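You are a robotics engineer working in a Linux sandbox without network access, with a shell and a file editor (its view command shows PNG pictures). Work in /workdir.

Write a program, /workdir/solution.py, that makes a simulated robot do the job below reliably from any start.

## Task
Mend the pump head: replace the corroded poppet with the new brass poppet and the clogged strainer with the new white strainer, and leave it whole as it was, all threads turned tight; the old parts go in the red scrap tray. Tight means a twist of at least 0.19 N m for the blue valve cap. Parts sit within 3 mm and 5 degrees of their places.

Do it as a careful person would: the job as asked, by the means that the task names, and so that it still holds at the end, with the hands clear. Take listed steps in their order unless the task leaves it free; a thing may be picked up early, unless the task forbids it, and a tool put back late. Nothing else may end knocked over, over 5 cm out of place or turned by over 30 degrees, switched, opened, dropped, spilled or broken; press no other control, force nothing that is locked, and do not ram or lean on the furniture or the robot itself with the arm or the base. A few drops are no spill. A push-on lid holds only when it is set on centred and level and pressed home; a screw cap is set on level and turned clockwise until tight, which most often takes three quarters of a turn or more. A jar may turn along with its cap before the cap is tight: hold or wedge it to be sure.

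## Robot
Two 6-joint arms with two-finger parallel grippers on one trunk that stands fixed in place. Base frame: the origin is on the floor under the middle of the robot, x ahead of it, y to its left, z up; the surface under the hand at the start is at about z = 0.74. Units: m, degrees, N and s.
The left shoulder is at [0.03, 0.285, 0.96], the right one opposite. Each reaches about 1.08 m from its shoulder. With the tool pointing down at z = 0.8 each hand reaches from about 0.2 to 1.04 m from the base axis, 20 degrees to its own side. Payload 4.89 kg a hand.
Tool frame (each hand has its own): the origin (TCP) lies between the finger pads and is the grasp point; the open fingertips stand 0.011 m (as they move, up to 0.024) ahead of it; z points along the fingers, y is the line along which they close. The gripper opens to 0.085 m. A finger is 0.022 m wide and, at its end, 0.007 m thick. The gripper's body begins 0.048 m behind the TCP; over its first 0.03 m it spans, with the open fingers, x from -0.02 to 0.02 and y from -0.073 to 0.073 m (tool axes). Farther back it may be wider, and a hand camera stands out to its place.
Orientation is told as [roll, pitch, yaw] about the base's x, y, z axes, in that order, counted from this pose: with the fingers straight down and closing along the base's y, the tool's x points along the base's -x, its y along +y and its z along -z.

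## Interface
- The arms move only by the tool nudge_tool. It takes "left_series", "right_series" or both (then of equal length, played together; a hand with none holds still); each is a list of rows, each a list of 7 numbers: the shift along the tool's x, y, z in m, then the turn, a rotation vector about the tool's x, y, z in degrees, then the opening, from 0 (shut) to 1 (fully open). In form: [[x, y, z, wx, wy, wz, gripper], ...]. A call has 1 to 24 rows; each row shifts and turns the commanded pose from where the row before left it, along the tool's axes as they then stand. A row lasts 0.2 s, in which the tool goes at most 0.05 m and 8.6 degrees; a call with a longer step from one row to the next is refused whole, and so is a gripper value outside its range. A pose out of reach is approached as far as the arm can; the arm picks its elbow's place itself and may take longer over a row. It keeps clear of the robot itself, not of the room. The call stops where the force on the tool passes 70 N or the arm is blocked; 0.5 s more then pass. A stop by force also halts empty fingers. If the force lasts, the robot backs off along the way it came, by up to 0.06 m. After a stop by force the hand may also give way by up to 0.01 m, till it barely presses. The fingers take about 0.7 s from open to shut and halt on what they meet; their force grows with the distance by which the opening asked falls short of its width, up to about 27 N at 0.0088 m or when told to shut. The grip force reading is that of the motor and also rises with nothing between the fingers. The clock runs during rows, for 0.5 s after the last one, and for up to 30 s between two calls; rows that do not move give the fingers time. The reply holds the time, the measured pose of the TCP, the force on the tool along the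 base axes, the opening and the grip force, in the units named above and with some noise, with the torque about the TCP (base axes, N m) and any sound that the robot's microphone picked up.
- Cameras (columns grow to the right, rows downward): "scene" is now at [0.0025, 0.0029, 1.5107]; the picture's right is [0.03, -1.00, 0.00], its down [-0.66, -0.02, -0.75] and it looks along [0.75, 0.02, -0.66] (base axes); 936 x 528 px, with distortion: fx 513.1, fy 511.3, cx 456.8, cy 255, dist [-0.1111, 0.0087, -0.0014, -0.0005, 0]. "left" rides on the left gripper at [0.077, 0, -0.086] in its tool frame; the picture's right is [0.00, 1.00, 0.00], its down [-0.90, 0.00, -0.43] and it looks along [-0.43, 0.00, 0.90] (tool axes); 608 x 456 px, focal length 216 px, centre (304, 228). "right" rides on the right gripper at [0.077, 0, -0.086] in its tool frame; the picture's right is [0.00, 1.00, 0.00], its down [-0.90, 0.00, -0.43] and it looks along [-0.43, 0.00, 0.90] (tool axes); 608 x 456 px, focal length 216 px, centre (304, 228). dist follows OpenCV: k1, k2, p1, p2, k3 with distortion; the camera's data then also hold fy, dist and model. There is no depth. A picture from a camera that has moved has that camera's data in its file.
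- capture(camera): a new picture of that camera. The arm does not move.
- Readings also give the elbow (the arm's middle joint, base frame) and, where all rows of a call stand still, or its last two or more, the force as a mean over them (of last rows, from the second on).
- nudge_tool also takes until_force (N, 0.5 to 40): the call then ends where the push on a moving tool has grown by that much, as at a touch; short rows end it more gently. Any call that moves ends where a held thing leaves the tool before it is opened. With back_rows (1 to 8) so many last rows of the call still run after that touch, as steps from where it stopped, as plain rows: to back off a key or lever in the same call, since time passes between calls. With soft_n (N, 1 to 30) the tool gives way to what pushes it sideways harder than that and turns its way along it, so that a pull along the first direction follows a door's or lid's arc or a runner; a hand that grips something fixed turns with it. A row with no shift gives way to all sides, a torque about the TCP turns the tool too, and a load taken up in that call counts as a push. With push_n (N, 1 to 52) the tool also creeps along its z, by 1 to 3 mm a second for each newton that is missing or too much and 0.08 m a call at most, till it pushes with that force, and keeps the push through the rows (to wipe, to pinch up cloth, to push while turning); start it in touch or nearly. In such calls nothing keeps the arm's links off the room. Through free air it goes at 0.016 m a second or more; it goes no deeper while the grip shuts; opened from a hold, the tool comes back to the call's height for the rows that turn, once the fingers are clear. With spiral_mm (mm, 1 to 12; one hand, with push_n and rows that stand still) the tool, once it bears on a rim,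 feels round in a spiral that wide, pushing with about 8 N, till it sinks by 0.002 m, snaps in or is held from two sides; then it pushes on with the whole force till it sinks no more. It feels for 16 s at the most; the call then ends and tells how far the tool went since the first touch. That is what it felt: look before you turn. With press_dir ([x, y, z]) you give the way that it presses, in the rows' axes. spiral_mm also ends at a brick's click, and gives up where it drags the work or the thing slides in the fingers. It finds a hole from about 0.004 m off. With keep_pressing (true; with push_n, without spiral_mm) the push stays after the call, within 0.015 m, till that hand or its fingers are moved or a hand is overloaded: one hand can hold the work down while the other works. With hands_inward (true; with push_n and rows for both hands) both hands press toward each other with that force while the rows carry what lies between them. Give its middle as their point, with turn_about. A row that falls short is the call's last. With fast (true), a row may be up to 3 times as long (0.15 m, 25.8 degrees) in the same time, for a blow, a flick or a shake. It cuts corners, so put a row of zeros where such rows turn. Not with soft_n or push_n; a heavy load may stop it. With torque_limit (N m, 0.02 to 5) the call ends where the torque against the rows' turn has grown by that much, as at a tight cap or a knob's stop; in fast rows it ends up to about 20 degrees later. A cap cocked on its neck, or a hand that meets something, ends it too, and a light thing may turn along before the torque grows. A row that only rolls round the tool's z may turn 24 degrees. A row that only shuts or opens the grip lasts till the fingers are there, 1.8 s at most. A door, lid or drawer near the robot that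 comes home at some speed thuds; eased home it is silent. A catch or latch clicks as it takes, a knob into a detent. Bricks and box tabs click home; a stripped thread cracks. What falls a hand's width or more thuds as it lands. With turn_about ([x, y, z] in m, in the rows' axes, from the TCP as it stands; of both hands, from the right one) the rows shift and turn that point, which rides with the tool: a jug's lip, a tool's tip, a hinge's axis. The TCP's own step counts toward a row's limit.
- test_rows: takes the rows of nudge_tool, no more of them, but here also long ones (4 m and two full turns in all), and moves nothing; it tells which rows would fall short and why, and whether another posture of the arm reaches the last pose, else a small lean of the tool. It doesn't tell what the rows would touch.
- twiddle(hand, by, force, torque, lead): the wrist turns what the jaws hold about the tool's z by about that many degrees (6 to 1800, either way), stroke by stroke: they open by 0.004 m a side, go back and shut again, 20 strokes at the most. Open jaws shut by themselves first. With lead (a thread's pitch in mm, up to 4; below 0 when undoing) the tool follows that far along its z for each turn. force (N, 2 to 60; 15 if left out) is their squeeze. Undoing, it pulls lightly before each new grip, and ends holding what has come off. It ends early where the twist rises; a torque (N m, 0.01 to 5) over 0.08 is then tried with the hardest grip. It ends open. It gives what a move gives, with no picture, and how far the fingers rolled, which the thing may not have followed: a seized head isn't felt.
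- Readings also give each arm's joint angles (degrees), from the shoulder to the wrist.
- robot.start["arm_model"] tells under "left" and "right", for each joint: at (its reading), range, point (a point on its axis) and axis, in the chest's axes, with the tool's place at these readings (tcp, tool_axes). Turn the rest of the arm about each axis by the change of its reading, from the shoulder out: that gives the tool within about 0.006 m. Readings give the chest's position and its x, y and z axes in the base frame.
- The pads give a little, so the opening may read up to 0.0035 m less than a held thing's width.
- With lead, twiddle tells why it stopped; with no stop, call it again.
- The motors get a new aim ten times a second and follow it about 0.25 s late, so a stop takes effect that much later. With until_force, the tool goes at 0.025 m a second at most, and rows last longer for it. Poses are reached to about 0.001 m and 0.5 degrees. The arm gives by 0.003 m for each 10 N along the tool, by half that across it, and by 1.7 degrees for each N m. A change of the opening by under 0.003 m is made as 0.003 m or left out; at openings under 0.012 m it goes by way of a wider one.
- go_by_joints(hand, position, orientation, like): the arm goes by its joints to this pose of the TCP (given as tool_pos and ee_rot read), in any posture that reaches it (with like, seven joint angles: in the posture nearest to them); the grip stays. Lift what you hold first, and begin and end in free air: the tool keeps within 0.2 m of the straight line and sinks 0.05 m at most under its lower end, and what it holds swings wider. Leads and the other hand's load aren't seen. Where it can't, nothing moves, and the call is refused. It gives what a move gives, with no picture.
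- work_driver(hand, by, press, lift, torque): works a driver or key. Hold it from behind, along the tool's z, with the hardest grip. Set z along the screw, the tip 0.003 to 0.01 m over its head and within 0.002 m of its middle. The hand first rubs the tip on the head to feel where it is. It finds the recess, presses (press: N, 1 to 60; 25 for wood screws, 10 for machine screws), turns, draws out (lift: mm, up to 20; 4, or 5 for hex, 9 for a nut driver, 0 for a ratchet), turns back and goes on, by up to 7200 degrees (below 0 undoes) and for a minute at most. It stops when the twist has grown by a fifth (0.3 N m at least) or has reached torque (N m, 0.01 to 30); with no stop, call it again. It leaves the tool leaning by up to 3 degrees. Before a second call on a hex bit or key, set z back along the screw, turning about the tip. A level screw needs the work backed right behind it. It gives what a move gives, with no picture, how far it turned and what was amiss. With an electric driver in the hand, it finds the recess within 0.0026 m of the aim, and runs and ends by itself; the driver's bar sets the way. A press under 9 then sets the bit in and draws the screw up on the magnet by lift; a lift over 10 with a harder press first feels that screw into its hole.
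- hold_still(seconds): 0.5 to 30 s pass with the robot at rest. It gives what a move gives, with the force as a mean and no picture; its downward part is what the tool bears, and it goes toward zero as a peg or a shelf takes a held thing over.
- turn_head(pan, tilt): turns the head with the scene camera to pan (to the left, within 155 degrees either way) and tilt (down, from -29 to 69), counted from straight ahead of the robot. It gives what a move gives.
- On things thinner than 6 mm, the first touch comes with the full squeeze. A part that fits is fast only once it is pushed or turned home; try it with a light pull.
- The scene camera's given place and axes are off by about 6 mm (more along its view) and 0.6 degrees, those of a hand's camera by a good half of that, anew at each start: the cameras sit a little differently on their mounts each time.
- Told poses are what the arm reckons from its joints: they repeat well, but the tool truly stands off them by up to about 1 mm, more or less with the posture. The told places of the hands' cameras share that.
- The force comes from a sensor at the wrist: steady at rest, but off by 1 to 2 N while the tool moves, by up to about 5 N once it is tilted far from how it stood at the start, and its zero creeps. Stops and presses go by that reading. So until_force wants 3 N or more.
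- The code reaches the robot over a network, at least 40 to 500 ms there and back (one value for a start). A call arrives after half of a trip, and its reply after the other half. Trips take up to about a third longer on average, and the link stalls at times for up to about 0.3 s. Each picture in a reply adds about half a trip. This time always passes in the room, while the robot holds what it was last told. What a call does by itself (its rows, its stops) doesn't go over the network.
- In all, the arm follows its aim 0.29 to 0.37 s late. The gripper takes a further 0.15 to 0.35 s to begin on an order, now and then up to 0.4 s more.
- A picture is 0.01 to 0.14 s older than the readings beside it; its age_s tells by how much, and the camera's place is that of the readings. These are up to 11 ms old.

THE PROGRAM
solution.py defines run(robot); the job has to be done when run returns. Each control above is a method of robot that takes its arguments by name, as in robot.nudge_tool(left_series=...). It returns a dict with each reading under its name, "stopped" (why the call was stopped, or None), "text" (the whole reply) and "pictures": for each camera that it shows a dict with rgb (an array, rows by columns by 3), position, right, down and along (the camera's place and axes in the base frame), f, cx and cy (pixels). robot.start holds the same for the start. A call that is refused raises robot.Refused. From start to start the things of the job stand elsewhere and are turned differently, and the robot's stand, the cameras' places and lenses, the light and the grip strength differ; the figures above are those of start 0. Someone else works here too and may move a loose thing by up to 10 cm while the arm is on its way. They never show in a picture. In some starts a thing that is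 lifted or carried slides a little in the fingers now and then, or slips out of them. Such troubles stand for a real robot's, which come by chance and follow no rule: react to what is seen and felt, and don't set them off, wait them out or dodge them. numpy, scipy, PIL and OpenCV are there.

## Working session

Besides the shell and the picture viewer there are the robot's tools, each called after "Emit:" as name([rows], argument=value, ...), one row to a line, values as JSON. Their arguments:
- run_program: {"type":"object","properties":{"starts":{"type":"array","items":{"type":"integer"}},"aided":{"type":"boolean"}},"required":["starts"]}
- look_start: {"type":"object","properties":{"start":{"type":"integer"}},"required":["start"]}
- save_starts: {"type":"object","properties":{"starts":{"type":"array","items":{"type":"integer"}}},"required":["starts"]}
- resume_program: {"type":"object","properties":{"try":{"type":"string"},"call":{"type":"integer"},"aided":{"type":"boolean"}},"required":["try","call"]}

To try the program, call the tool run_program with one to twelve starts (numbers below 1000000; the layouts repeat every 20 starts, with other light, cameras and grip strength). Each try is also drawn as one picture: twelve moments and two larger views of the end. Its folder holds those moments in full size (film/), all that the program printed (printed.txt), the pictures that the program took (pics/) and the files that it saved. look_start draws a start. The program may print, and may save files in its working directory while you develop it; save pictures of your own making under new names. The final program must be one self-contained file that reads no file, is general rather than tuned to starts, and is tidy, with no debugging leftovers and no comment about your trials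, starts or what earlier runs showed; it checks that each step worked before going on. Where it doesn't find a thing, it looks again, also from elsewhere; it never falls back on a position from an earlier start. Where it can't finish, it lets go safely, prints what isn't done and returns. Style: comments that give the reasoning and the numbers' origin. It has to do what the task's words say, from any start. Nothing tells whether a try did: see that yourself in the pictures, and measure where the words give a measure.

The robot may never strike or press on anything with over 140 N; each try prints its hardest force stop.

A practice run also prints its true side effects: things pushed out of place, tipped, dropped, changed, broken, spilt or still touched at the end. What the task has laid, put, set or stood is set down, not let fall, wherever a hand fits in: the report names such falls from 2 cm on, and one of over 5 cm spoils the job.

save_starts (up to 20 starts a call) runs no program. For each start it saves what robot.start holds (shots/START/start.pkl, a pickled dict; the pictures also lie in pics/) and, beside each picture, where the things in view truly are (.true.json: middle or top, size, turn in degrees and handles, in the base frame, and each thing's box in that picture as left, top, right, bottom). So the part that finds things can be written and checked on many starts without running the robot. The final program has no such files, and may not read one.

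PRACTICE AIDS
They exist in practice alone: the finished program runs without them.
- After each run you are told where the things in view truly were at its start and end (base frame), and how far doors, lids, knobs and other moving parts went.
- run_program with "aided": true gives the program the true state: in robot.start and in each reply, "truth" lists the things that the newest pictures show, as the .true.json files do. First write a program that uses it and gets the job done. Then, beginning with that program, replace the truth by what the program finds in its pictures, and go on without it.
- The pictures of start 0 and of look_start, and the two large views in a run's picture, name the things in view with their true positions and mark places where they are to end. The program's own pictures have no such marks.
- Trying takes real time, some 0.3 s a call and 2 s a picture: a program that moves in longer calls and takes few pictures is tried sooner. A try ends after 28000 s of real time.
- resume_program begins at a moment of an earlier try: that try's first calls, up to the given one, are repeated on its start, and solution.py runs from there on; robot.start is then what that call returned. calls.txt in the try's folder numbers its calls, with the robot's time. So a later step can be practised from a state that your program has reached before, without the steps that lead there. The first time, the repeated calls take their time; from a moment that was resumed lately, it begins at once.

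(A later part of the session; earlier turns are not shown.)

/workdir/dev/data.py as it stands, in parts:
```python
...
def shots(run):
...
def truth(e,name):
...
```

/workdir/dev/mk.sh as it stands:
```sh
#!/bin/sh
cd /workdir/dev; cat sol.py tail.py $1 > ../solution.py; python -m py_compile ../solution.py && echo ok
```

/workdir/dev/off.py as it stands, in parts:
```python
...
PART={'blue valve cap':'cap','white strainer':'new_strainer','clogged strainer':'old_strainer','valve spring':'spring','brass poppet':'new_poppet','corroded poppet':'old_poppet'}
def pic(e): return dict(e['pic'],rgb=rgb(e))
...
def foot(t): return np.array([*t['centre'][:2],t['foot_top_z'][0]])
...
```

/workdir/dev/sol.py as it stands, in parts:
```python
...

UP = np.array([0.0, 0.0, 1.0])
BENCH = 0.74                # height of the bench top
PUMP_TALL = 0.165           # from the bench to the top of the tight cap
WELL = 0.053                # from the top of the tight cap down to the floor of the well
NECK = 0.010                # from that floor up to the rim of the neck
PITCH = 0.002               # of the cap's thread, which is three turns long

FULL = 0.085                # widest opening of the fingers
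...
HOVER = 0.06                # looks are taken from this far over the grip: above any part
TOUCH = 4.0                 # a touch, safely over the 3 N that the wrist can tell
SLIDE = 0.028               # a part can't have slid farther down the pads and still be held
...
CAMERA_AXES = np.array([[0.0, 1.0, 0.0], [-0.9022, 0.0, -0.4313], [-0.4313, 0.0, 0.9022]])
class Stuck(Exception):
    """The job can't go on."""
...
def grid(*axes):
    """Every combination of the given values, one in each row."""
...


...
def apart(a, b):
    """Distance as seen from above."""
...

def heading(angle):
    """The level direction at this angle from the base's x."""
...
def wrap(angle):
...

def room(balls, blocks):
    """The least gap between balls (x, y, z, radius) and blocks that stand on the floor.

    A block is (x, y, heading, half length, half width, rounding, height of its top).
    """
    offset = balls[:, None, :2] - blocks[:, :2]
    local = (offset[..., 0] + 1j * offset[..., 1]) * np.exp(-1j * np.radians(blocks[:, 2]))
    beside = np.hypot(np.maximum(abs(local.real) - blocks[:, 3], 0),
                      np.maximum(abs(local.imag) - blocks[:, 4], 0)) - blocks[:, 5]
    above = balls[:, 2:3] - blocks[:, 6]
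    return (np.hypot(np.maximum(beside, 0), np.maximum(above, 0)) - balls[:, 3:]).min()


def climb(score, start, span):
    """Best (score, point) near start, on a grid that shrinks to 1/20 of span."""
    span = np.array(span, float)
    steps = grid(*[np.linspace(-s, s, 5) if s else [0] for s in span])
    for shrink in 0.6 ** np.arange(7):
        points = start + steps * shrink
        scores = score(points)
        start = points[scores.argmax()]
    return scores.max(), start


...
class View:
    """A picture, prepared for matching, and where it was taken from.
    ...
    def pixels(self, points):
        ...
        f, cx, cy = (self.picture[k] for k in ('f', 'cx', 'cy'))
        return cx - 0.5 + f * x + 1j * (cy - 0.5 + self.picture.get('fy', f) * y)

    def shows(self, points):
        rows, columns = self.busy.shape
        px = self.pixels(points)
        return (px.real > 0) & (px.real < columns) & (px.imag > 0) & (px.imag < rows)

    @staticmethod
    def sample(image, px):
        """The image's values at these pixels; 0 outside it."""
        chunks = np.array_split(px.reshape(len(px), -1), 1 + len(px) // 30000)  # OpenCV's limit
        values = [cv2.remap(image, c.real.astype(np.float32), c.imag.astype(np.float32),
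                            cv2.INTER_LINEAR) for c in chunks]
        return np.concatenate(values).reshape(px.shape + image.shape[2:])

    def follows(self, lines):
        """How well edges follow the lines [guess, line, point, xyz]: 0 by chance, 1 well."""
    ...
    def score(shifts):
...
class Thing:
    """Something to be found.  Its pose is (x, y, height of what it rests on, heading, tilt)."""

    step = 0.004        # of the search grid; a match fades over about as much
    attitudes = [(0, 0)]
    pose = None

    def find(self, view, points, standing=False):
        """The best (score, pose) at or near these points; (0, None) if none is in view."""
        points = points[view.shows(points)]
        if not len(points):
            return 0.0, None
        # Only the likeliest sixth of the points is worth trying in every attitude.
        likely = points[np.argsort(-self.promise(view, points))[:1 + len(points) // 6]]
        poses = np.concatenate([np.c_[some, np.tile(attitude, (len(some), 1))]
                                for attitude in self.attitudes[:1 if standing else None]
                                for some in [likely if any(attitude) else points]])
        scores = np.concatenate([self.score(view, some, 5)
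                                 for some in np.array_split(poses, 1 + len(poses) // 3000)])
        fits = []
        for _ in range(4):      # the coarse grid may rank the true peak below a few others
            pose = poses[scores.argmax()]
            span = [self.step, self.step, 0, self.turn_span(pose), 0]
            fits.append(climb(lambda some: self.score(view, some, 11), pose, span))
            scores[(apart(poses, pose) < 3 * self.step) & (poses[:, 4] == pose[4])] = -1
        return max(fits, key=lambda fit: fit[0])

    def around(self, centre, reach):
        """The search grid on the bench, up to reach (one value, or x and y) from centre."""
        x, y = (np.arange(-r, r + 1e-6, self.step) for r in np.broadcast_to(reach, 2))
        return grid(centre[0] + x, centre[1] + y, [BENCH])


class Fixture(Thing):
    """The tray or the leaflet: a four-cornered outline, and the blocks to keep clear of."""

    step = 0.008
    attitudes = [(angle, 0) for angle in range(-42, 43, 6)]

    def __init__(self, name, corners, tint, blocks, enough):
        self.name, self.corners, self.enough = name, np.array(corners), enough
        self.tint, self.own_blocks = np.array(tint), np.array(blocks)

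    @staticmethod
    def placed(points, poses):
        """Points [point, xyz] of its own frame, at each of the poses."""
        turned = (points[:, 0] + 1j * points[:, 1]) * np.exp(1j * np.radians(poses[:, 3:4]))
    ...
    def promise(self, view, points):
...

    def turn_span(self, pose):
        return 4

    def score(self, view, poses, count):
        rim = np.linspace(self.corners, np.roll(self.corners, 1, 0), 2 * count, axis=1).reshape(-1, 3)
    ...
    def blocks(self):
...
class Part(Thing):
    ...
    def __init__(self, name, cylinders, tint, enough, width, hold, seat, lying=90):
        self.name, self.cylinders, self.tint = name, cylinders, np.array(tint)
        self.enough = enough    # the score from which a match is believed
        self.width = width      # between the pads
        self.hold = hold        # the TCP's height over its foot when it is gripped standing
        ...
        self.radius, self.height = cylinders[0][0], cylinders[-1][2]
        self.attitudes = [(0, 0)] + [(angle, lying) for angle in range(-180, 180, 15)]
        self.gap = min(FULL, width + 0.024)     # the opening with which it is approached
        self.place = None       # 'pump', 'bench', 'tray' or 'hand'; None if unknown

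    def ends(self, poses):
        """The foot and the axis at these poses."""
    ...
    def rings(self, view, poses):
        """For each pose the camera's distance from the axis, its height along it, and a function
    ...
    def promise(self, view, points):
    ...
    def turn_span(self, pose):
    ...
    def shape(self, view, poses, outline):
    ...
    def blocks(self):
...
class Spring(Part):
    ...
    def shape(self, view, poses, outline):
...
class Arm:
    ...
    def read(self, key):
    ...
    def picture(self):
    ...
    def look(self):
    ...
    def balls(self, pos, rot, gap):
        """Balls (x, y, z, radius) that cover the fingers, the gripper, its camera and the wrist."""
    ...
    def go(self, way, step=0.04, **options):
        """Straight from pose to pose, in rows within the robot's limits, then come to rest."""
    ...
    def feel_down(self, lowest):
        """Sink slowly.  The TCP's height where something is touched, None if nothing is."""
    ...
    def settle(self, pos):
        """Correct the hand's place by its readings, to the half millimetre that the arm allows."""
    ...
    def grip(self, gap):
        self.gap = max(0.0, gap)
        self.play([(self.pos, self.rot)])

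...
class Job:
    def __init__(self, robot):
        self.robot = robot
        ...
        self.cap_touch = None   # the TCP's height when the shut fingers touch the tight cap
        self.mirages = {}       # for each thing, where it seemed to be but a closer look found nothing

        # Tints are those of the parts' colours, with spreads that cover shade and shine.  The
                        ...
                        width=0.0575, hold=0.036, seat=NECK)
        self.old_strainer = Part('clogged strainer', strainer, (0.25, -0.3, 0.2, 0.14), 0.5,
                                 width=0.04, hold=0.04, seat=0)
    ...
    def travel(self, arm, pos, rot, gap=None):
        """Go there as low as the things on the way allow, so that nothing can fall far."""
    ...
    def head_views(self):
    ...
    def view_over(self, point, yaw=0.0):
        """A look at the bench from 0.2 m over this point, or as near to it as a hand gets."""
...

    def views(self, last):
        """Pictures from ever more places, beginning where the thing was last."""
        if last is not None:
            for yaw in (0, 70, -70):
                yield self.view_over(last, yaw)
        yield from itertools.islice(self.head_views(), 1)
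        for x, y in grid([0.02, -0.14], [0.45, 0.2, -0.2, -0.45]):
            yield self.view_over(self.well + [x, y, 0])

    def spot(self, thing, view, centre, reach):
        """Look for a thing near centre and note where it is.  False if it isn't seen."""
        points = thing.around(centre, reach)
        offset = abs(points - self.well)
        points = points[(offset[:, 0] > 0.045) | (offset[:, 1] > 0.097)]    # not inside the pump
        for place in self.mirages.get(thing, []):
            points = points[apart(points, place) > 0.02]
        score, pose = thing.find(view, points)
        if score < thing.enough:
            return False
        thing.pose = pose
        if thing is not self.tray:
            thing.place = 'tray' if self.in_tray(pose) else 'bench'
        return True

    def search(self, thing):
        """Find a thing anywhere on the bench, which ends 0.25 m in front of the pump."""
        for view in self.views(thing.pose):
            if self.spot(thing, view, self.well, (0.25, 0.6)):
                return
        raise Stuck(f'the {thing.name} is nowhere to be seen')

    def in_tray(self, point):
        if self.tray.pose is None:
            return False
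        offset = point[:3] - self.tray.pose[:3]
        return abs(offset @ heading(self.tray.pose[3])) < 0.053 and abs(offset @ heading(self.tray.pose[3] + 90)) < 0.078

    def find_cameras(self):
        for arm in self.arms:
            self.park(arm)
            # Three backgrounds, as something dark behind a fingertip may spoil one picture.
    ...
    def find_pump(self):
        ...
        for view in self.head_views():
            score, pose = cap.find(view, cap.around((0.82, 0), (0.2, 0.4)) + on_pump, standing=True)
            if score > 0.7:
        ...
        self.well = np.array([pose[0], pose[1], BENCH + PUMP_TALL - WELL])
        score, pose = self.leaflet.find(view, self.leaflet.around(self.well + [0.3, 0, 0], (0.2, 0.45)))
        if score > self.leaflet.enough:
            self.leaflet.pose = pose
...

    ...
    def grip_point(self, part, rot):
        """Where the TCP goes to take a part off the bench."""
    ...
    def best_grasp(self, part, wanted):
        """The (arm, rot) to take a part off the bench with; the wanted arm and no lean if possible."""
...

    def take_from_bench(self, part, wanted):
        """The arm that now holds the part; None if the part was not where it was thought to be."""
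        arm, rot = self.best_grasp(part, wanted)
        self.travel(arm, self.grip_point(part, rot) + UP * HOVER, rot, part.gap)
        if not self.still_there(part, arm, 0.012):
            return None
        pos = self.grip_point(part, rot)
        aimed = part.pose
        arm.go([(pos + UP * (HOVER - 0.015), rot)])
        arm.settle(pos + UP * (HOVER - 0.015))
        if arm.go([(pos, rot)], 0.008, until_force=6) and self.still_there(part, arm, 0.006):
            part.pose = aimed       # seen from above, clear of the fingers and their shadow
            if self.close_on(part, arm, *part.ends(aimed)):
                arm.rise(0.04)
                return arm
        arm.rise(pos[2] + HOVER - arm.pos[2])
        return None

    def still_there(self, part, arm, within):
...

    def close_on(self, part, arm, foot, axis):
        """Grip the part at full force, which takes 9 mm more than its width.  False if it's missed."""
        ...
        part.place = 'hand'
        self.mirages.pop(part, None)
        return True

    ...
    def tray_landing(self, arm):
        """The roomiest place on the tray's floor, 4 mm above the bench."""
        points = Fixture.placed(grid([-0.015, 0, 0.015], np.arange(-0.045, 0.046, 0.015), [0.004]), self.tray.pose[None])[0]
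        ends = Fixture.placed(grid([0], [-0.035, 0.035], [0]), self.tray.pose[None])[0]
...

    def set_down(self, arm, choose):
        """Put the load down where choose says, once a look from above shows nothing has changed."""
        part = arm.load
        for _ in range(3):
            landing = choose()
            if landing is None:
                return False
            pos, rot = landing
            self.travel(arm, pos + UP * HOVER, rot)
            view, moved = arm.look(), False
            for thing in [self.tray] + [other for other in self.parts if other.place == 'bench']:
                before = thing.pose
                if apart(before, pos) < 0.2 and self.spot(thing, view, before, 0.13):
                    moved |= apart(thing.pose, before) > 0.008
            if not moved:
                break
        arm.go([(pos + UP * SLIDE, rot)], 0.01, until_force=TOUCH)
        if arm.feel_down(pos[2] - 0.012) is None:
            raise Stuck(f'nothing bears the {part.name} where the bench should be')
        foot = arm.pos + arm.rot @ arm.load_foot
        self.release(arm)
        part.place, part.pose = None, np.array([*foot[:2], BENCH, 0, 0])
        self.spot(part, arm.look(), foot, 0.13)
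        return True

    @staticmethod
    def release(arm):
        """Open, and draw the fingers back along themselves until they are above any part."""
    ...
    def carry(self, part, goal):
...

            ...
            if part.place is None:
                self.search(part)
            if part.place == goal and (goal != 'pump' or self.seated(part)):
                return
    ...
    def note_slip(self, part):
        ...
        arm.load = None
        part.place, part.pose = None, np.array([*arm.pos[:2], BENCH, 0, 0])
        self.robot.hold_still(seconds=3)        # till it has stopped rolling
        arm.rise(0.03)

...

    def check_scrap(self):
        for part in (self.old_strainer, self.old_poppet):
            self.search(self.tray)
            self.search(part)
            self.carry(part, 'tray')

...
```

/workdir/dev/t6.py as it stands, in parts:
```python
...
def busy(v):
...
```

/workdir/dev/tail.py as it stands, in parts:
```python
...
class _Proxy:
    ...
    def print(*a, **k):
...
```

View /tmp/a.png

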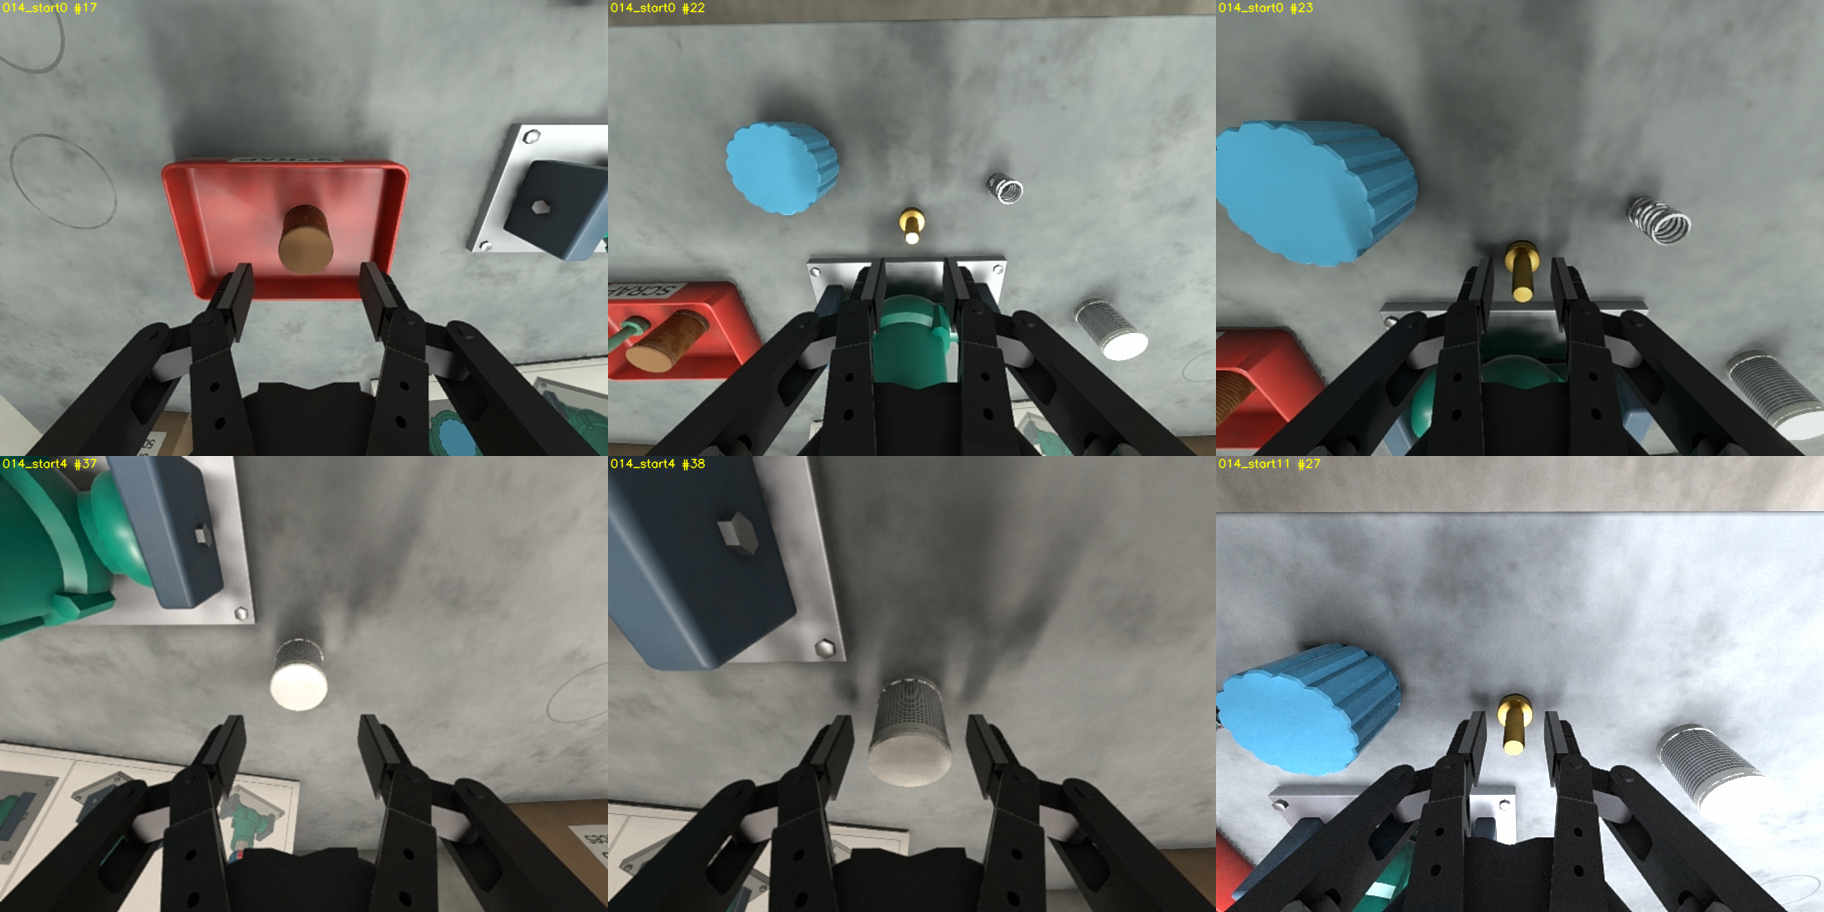

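```bash
cd /workdir/dev; cat >> off.py <<'E'
def view2(e):
    if e['cam']=='scene': return View(pic(e))
    p,R=e['pose']; return View(pic(e),p+R@e['mount'],CAMERA_AXES@R.T)
E
cat > u3.py <<'E'
from off import *
for r,i,n in (('014_start0',23,'brass poppet'),('014_start11',27,'brass poppet'),('014_start4',38,'white strainer'),('014_start0',17,'clogged strainer'),('014_start11',17,'clogged strainer'),('014_start1',27,'corroded poppet')):
    e=shots('/workdir/runs/'+r)[i]; v=view2(e); th=getattr(J,PART[n]); f=foot(truth(e,n))
    sc,p=climb(lambda s:th.score(v,s,11),np.r_[f,0,0],[.003,.003,0,0,0])
    pts=th.rings(v,p[None])[2]; sk=np.concatenate([pts(th.cylinders[-1][0],z,np.array([-0.7,0,0.7])) for z in np.linspace(*th.cylinders[-1][1:],5)[1:-1]],1)
    print(r,i,n,'%.2f'%sc,(p[:3]-f)*1000,'tint',v.sample(v.tint,v.pixels(sk))[0].mean(0),th.tint)
E
python u3.py
```

```text
014_start0 23 brass poppet 0.84 [1.14 0.93 0.  ] tint [ 0.22 -0.71] [ 0.17 -0.55  0.14  0.28]
014_start11 27 brass poppet 0.81 [0.34 0.36 0.  ] tint [ 0.23 -0.67] [ 0.17 -0.55  0.14  0.28]
014_start4 38 white strainer 0.96 [ 0.32 -0.57  0.  ] tint [-0.02  0.  ] [0.  0.  0.1 0.1]
014_start0 17 clogged strainer 0.27 [-0.12  0.49  0.  ] tint [ 0.78 -0.33] [ 0.25 -0.3   0.2   0.14]
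014_start11 17 clogged strainer 0.39 [-1.57  0.61  0.  ] tint [ 0.74 -0.28] [ 0.25 -0.3   0.2   0.14]
014_start1 27 corroded poppet 0.75 [0.12 0.25 0.  ] tint [-0.32 -0.22] [-0.25 -0.2   0.15  0.12]
```

```bash
cd /workdir/dev; python - <<'E'
s=open('sol.py').read()
def rep(a,b,n=1):
    global s
    assert s.count(a)>=1,a
    s=s.replace(a,b)
def between(a,b,new):
    global s
    i=s.index(a); j=s.index(b,i); s=s[:i]+new+s[j:]
# room per ball
between('def room(balls, blocks):','def climb','''def gaps(balls, blocks):
    """For each ball (x, y, z, radius) the gap to the nearest of the blocks, which stand on the floor.

    A block is (x, y, heading, half length, half width, rounding, height of its top).
    """
    offset = balls[:, None, :2] - blocks[:, :2]
    local = (offset[..., 0] + 1j * offset[..., 1]) * np.exp(-1j * np.radians(blocks[:, 2]))
    beside = np.hypot(np.maximum(abs(local.real) - blocks[:, 3], 0),
                      np.maximum(abs(local.imag) - blocks[:, 4], 0)) - blocks[:, 5]
    above = balls[:, 2:3] - blocks[:, 6]
    return np.hypot(np.maximum(beside, 0), np.maximum(above, 0)).min(1) - balls[:, 3]


def room(balls, blocks):
    return gaps(balls, blocks).min()


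''')
between('    def shows(self, points):','    @staticmethod\n    def sample','''    def shows(self, points, blocks=()):
        """Which points are in the picture, and hidden neither by the gripper nor by the blocks."""
        rows, columns = self.busy.shape
        px = self.pixels(points)
        shown = (px.real > 0) & (px.real < columns) & (px.imag > 0) & (px.imag < rows)
        if 'dist' not in self.picture:      # a hand camera: the gripper is a wedge below the middle
            slope = (px - (columns + 1j * rows) / 2) / self.picture['f']
            shown &= (slope.imag < 0.15) | (abs(slope.real) > 0.3 + 1.1 * slope.imag)
        if len(blocks):
            for rise in (0, 0.015, 0.03, 0.05, 0.075, 0.1, 0.14, 0.19):     # up the lines of sight
                sight = self.place - points[shown]
                on_sight = points[shown] + sight * np.minimum(rise / sight[:, 2:], 1)
                shown[shown] = gaps(np.c_[on_sight, np.zeros(len(sight))], blocks) > 0
        return shown

''')
between('    step = 0.004        # of the search grid','    def around(self, centre, reach):','''    step = 0.004        # of the search grid; a match fades over about as much
    pose = None

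    def find(self, view, points, attitudes):
        """The best (score, pose) near these points, in one of the attitudes (heading, tilt)."""
        if not len(points):
            return 0.0, None
        if len(attitudes) > 1:      # only the likeliest sixth of the points is worth that much time
            points = points[np.argsort(-self.promise(view, points))[:1 + len(points) // 6]]
        poses = np.concatenate([np.c_[points, np.tile(attitude, (len(points), 1))] for attitude in attitudes])
        scores = np.concatenate([self.score(view, some, 5)
                                 for some in np.array_split(poses, 1 + len(poses) // 3000)])
        span = [self.step, self.step, 0, 10 if len(attitudes) > 1 else 0, 0]
        fits = []
        for _ in range(5):          # the coarse grid may rank the true peak below a few others
            pose = poses[scores.argmax()]
            fits.append(climb(lambda some: self.score(view, some, 11), pose, span))
            scores[(apart(poses, pose) < 2 * self.step) & (abs(wrap(poses[:, 3] - pose[3])) < 40)] = -1
        return max(fits, key=lambda fit: fit[0])

''')
rep('''    def turn_span(self, pose):
        return 4

''','')
rep('''    def turn_span(self, pose):
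        return 10 if pose[4] else 0

''','')
rep("    attitudes = [(angle, 0) for angle in range(-42, 43, 6)]\n","    attitudes = [(angle, 0) for angle in range(-42, 43, 6)]\n")
rep("        self.attitudes = [(0, 0)] + [(angle, lying) for angle in range(-180, 180, 15)]\n","        self.lying = [(angle, lying) for angle in range(-180, 180, 15)]\n        self.fell = False       # whether it may be lying\n")
rep("+ on_pump, standing=True)","+ on_pump, STANDING)")
rep("UP = np.array([0.0, 0.0, 1.0])\n","UP = np.array([0.0, 0.0, 1.0])\nSTANDING = [(0, 0)]         # the one attitude (heading, tilt) of an upright round part\n")
open('sol.py','w').write(s)
E
grep -n "def spot" -A32 sol.py
```

```text
645:    def spot(self, thing, view, centre, reach):
646-        """Look for a thing near centre and note where it is.  False if it isn't seen."""
647-        points = thing.around(centre, reach)
648-        offset = abs(points - self.well)
649-        points = points[(offset[:, 0] > 0.045) | (offset[:, 1] > 0.097)]    # not inside the pump
650-        for place in self.mirages.get(thing, []):
651-            points = points[apart(points, place) > 0.02]
652-        score, pose = thing.find(view, points)
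653-        if score < thing.enough:
654-            return False
655-        thing.pose = pose
656-        if thing is not self.tray:
657-            thing.place = 'tray' if self.in_tray(pose) else 'bench'
658-        return True
659-
660-    def search(self, thing):
661-        """Find a thing anywhere on the bench, which ends 0.25 m in front of the pump."""
662-        for view in self.views(thing.pose):
663-            if self.spot(thing, view, self.well, (0.25, 0.6)):
664-                return
665-        raise Stuck(f'the {thing.name} is nowhere to be seen')
666-
667-    def in_tray(self, point):
668-        if self.tray.pose is None:
669-            return False
670-        offset = point[:3] - self.tray.pose[:3]
671-        return abs(offset @ heading(self.tray.pose[3])) < 0.053 and abs(offset @ heading(self.tray.pose[3] + 90)) < 0.078
672-
673-    def find_cameras(self):
674-        for arm in self.arms:
675-            self.park(arm)
676-            # Three backgrounds, as something dark behind a fingertip may spoil one picture.
677-            fits = []
```

```bash
cd /workdir/dev; cat > ed.py <<'E'
class Ed:
    def __init__(s,f='/workdir/dev/sol.py'): s.f=f; s.s=open(f).read()
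    def rep(s,a,b):
        assert s.s.count(a)==1,(s.s.count(a),a)
        s.s=s.s.replace(a,b)
    def all(s,a,b):
        assert s.s.count(a)>=1,a
        s.s=s.s.replace(a,b)
    def between(s,a,b,new):
        assert s.s.count(a)==1,(s.s.count(a),a)
        i=s.s.index(a); j=s.s.index(b,i); s.s=s.s[:i]+new+s.s[j:]
    def save(s): open(s.f,'w').write(s.s)
E
python - <<'E'
from ed import *
e=Ed()
e.between('    def views(self, last):','    def find_cameras(self):','''    def views(self, last):
        """Pictures from ever more places, beginning where the thing was last."""
        if last is not None:
            for yaw in (70, -70, 0):
                yield self.view_over(last, yaw)
        yield from itertools.islice(self.head_views(), 1)
        for x, y in grid([0.02, -0.14], [0.45, 0.2, -0.2, -0.45]):
            yield self.view_over(self.well + [x, y, 0])

    def sighting(self, thing, view, centre, reach):
        """The best (score, pose) of a thing up to reach from centre, where nothing else stands."""
        points = thing.around(centre, reach)
        if thing is self.tray:
            return thing.find(view, points[view.shows(points)], thing.attitudes)
        points[self.in_tray(points), 2] += TRAY_FLOOR
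        points = points[view.shows(points + UP * 0.02, self.blocks(thing))]
        fit = thing.find(view, points, STANDING)
        if thing.fell or fit[0] < thing.enough:
            fit = max(fit, thing.find(view, points, thing.lying), key=lambda fit: fit[0])
        return fit

    def spot(self, thing, view, centre, reach=MOVED):
        """Look for a thing near centre and note where it is.  False if it isn't seen."""
        score, pose = self.sighting(thing, view, centre, reach)
        if score < thing.enough:
            return False
        thing.pose = pose
        thing.place = 'tray' if self.in_tray(pose) else 'bench'
        return True

    def search(self, thing):
        """Find a thing.  Away from where it was, it has to show at one place in two pictures."""
        last = thing.pose
        if last is not None and self.spot(thing, self.view_over(last, next(self.yaws)), last):
            return
        for view in self.views(last):
            score, pose = self.sighting(thing, view, self.well, WORKPLACE)
            if score > 0.7 * thing.enough and self.spot(thing, self.view_over(pose, 35), pose, 0.03):
                return
        raise Stuck(f'the {thing.name} is nowhere to be seen')

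    def in_tray(self, points):
        if self.tray.pose is None:
            return np.zeros(points.shape[:-1], bool)
        offset, angle = points[..., :3] - self.tray.pose[:3], self.tray.pose[3]
        return (abs(offset @ heading(angle)) < 0.053) & (abs(offset @ heading(angle + 90)) < 0.078)

''')
e.rep("        self.mirages = {}       # for each thing, where it seemed to be but a closer look found nothing\n","        self.yaws = itertools.cycle((0, 30, -30))       # so that a second look differs from the first\n")
e.rep("PITCH = 0.002 ","TRAY_FLOOR = 0.004          # over the bench\nMOVED = 0.13                # how far to look for a thing that someone may have moved by 0.1\nWORKPLACE = (0.25, 0.6)     # the bench reaches this far in x and y from the pump, at least\nPITCH = 0.002 ")
e.rep("(0.25, -0.3, 0.2, 0.14), 0.5,","(0.4, -0.3, 0.3, 0.14), 0.5,")
e.rep("""        score, pose = self.leaflet.find(view, self.leaflet.around(self.well + [0.3, 0, 0], (0.2, 0.45)))
""","""        behind = self.leaflet.around(self.well + [0.3, 0, 0], (0.2, 0.45))
        score, pose = self.leaflet.find(view, behind, self.leaflet.attitudes)
""")
e.rep("            self.spot(thing, view, self.well, (0.25, 0.6))\n","            self.spot(thing, view, self.well, WORKPLACE)\n")
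e.between('    def take_from_bench(self, part, wanted):','    def close_on(self','''    def take_from_bench(self, part, wanted):
        """The arm that now holds the part; None if the part was not where it was thought to be."""
        arm, rot = self.best_grasp(part, wanted)
        self.travel(arm, self.grip_point(part, rot) + UP * HOVER, rot, part.gap)
        noted = part.pose
        if not self.spot(part, arm.look(), noted):
            part.place = None
            return None
        if apart(part.pose, noted) > 0.012 or part.ends(part.pose)[1] @ part.ends(noted)[1] < 0.97:
            return None     # too far from the place, or over 14 degrees from the way, that was planned for
        pos = self.grip_point(part, rot)
        arm.go([(pos + UP * (HOVER - 0.015), rot)])
        arm.settle(pos + UP * (HOVER - 0.015))
        taken = arm.go([(pos, rot)], 0.008, until_force=6) and self.close_on(part, arm, *part.ends(part.pose))
        arm.rise(pos[2] + HOVER - arm.pos[2])
        return arm if taken else None

''')
e.rep("        self.mirages.pop(part, None)\n","")
e.between('    def set_down(self, arm, choose):','    @staticmethod\n    def release','''    def set_down(self, arm, choose):
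        """Put the load down where choose says, once a look from above shows nothing has changed."""
        part = arm.load
        for _ in range(3):
            landing = choose()
            if landing is None:
                return False
            pos, rot = landing
            self.travel(arm, pos + UP * HOVER, rot)
            view, moved = arm.look(), False
            for thing in [self.tray] + [other for other in self.parts if other.place == 'bench']:
                noted = thing.pose
                if apart(noted, pos) < 0.2 and view.shows(noted[None, :3] + UP * 0.04, self.blocks(thing))[0]:
                    moved |= self.spot(thing, view, noted) and apart(thing.pose, noted) > 0.01
            if not moved:
                break
        arm.go([(pos + UP * SLIDE, rot)], 0.01, until_force=TOUCH)
        if arm.feel_down(pos[2] - 0.012) is None:
            raise Stuck(f'nothing bears the {part.name} where the bench should be')
        foot = arm.pos + arm.rot @ arm.load_foot
        self.release(arm)
        part.place, part.pose = None, np.array([*foot[:2], BENCH, 0, 0])
        self.spot(part, arm.look(), foot)
        return True

''')
e.rep("        part.place, part.pose = None, np.array([*arm.pos[:2], BENCH, 0, 0])\n        self.robot.hold_still","        part.place, part.pose, part.fell = None, np.array([*arm.pos[:2], BENCH, 0, 0]), True\n        self.robot.hold_still")
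e.rep("        self.gap = max(0.0, gap)\n","        self.gap = min(max(0.0, gap), FULL)\n")
e.rep("[0.004]), self.tray.pose[None])","[TRAY_FLOOR]), self.tray.pose[None])")
e.rep("""            self.search(self.tray)
            self.search(part)
""","""            self.search(part)
""")
e.rep("    def check_scrap(self):\n","    def check_scrap(self):\n        self.search(self.tray)\n")
e.save()
E
./mk.sh
```

```text
ok
```

Emit:
run_program(starts=[0,4,11,13,14,15,16,17,18,19], aided=true)

```text
start 0: the program ran to its end; ended at 568 s after 253 calls; force stops 0; side effects: none; picture: runs/015_start0/film.png
truly, at the start (base frame, m): brass poppet middle [0.742, 0.006, 0.76], turned -29.0 degrees; white strainer middle [0.864, 0.215, 0.763], turned -144.0 degrees; blue valve cap middle [0.84, 0.0, 0.881], turned -90.0 degrees; red scrap tray top [0.87, -0.27, 0.744], turned -90.0 degrees; red scrap tray middle [0.87, -0.27, 0.757], turned -90.0 degrees
truly, at the end (base frame, m): white strainer middle [0.841, 0.0, 0.875], turned -145.0 degrees; blue valve cap middle [0.84, 0.0, 0.881], turned -7.0 degrees; corroded poppet middle [0.871, -0.241, 0.764], turned -179.0 degrees; clogged strainer middle [0.87, -0.289, 0.767], turned -90.0 degrees; red scrap tray top [0.87, -0.27, 0.744], turned -90.0 degrees
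calls 253 cpu 19

start 4: the program ran to its end; ended at 836 s after 426 calls; force stops 0; side effects: none; picture: runs/015_start4/film.png
truly, at the start (base frame, m): brass poppet middle [0.849, 0.082, 0.76], turned -12.0 degrees; white strainer middle [0.928, 0.082, 0.763], turned -63.0 degrees; blue valve cap middle [0.84, -0.05, 0.881], turned -90.0 degrees; red scrap tray top [0.87, -0.32, 0.744], turned -90.0 degrees; red scrap tray middle [0.87, -0.32, 0.757], turned -90.0 degrees
truly, at the end (base frame, m): brass poppet middle [0.84, -0.05, 0.872], turned 79.0 degrees; valve spring middle [0.84, -0.05, 0.878], turned -90.0 degrees; white strainer middle [0.84, -0.05, 0.875], turned -63.0 degrees; blue valve cap middle [0.693, -0.05, 0.764], turned -126.0 degrees; corroded poppet middle [0.869, -0.366, 0.764], turned 0.0 degrees; clogged strainer middle [0.868, -0.306, 0.767], turned -90.0 degrees; red scrap tray top [0.87, -0.32, 0.744], turned -90.0 degrees
The valve cap slipped out of the fingers.
The valve cap slipped out of the fingers.
The valve cap slipped out of the fingers.
Stopped: the valve cap could not be brought to the pump.  Not done: screw the cap tight; see that the old parts are in the tray.
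calls 426 cpu 52

start 11: the program ran to its end; ended at 739 s after 325 calls; force stops 0; side effects: none; picture: runs/015_start11/film.png
truly, at the start (base frame, m): brass poppet middle [0.81, 0.152, 0.76], turned -95.0 degrees; white strainer middle [0.742, 0.226, 0.763], turned 176.0 degrees; blue valve cap middle [0.84, 0.0, 0.881], turned -90.0 degrees; red scrap tray top [0.87, -0.27, 0.744], turned -90.0 degrees
truly, at the end (base frame, m): white strainer middle [0.839, 0.0, 0.875], turned -169.0 degrees; blue valve cap middle [0.84, 0.0, 0.881], turned -6.0 degrees; corroded poppet middle [0.87, -0.226, 0.764], turned 180.0 degrees; clogged strainer middle [0.868, -0.286, 0.767], turned -89.0 degrees; red scrap tray top [0.87, -0.27, 0.744], turned -90.0 degrees
The brass poppet slipped out of the fingers.
The brass poppet slipped out of the fingers.
calls 325 cpu 35

start 13: the program ran to its end; ended at 612 s after 289 calls; force stops 0; side effects: none; picture: runs/015_start13/film.png
truly, at the start (base frame, m): brass poppet middle [0.671, 0.031, 0.76], turned 11.0 degrees; white strainer middle [0.748, 0.218, 0.763], turned -143.0 degrees; blue valve cap middle [0.84, -0.05, 0.881], turned -90.0 degrees; red scrap tray top [0.87, -0.32, 0.744], turned -90.0 degrees
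truly, at the end (base frame, m): white strainer middle [0.84, -0.05, 0.875], turned -158.0 degrees; blue valve cap middle [0.84, -0.05, 0.881], turned -5.0 degrees; corroded poppet middle [0.87, -0.291, 0.764], turned 0.0 degrees; clogged strainer middle [0.869, -0.338, 0.767], turned -90.0 degrees; red scrap tray top [0.87, -0.32, 0.744], turned -90.0 degrees
calls 289 cpu 24

start 14: the program ran to its end; ended at 560 s after 258 calls; force stops 0; side effects: none; picture: runs/015_start14/film.png
truly, at the start (base frame, m): brass poppet middle [0.747, -0.032, 0.76], turned -51.0 degrees; white strainer middle [0.923, 0.131, 0.763], turned 147.0 degrees; blue valve cap middle [0.84, 0.0, 0.881], turned -90.0 degrees; red scrap tray top [0.87, -0.27, 0.744], turned -90.0 degrees
truly, at the end (base frame, m): white strainer middle [0.84, -0.001, 0.875], turned 162.0 degrees; blue valve cap middle [0.84, 0.0, 0.881], turned -7.0 degrees; corroded poppet middle [0.871, -0.24, 0.764], turned -169.0 degrees; clogged strainer middle [0.87, -0.288, 0.767], turned -99.0 degrees; red scrap tray top [0.87, -0.27, 0.744], turned -90.0 degrees
calls 258 cpu 20

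start 15: the program ran to its end; ended at 554 s after 260 calls; force stops 0; side effects: none; picture: runs/015_start15/film.png
truly, at the start (base frame, m): brass poppet middle [0.827, 0.28, 0.76], turned -13.0 degrees; white strainer middle [0.694, 0.208, 0.763], turned -100.0 degrees; blue valve cap middle [0.84, 0.0, 0.881], turned -90.0 degrees; red scrap tray top [0.87, -0.27, 0.744], turned -90.0 degrees
truly, at the end (base frame, m): brass poppet middle [0.84, 0.0, 0.872], turned -12.0 degrees; valve spring middle [0.84, 0.0, 0.878], turned -90.0 degrees; white strainer middle [0.84, 0.0, 0.875], turned -101.0 degrees; blue valve cap middle [0.84, 0.0, 0.881], turned -6.0 degrees; corroded poppet middle [0.869, -0.226, 0.764], turned -1.0 degrees; clogged strainer middle [0.87, -0.286, 0.767], turned -90.0 degrees; red scrap tray top [0.87, -0.27, 0.744], turned -90.0 degrees
calls 260 cpu 21

start 16: the program ran to its end; ended at 593 s after 270 calls; force stops 0; side effects: none; picture: runs/015_start16/film.png
truly, at the start (base frame, m): brass poppet middle [0.827, 0.272, 0.76], turned 169.0 degrees; white strainer middle [0.81, 0.177, 0.763], turned 96.0 degrees; blue valve cap middle [0.84, 0.0, 0.881], turned -90.0 degrees; red scrap tray top [0.87, -0.27, 0.744], turned -90.0 degrees
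truly, at the end (base frame, m): white strainer middle [0.84, -0.001, 0.875], turned 126.0 degrees; blue valve cap middle [0.84, 0.0, 0.881], turned -4.0 degrees; corroded poppet middle [0.869, -0.241, 0.764], turned 0.0 degrees; clogged strainer middle [0.869, -0.287, 0.767], turned -90.0 degrees; red scrap tray top [0.87, -0.27, 0.744], turned -90.0 degrees
calls 270 cpu 22

start 17: the program ran to its end; ended at 545 s after 265 calls; force stops 0; side effects: none; picture: runs/015_start17/film.png
truly, at the start (base frame, m): brass poppet middle [0.735, 0.02, 0.76], turned 34.0 degrees; white strainer middle [0.79, 0.172, 0.763], turned -16.0 degrees; blue valve cap middle [0.84, 0.0, 0.881], turned -90.0 degrees; red scrap tray top [0.87, -0.27, 0.744], turned -90.0 degrees; red scrap tray middle [0.87, -0.27, 0.757], turned -90.0 degrees
truly, at the end (base frame, m): white strainer middle [0.84, -0.001, 0.875], turned -15.0 degrees; blue valve cap middle [0.84, 0.0, 0.881], turned -7.0 degrees; corroded poppet middle [0.866, -0.226, 0.764], turned 0.0 degrees; clogged strainer middle [0.869, -0.286, 0.767], turned -90.0 degrees; red scrap tray top [0.87, -0.27, 0.744], turned -90.0 degrees
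calls 265 cpu 19

start 18: the program ran to its end; ended at 695 s after 319 calls; force stops 0; side effects: none; picture: runs/015_start18/film.png
truly, at the start (base frame, m): brass poppet middle [0.839, 0.178, 0.76], turned 96.0 degrees; white strainer middle [0.917, 0.095, 0.763], turned 146.0 degrees; blue valve cap middle [0.84, -0.05, 0.881], turned -90.0 degrees; red scrap tray top [0.87, -0.32, 0.744], turned -90.0 degrees
truly, at the end (base frame, m): brass poppet middle [0.841, -0.05, 0.872], turned -153.0 degrees; valve spring middle [0.841, -0.05, 0.878], turned -90.0 degrees; white strainer middle [0.84, -0.05, 0.875], turned 130.0 degrees; blue valve cap middle [0.84, -0.05, 0.881], turned -6.0 degrees; corroded poppet middle [0.871, -0.275, 0.764], turned 0.0 degrees; clogged strainer middle [0.87, -0.335, 0.767], turned -90.0 degrees; red scrap tray top [0.87, -0.32, 0.744], turned -90.0 degrees
The brass poppet slipped out of the fingers.
calls 319 cpu 28

start 19: the program ran to its end; ended at 592 s after 275 calls; force stops 0; side effects: none; picture: runs/015_start19/film.png
truly, at the start (base frame, m): brass poppet middle [0.718, 0.03, 0.76], turned 124.0 degrees; white strainer middle [0.81, 0.12, 0.763], turned 101.0 degrees; blue valve cap middle [0.84, -0.05, 0.881], turned -90.0 degrees; red scrap tray top [0.87, -0.32, 0.744], turned -90.0 degrees
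truly, at the end (base frame, m): white strainer middle [0.839, -0.05, 0.875], turned 117.0 degrees; blue valve cap middle [0.84, -0.05, 0.881], turned -4.0 degrees; corroded poppet middle [0.869, -0.276, 0.764], turned 0.0 degrees; clogged strainer middle [0.868, -0.336, 0.767], turned -90.0 degrees; red scrap tray top [0.87, -0.32, 0.744], turned -90.0 degrees
calls 275 cpu 21
```

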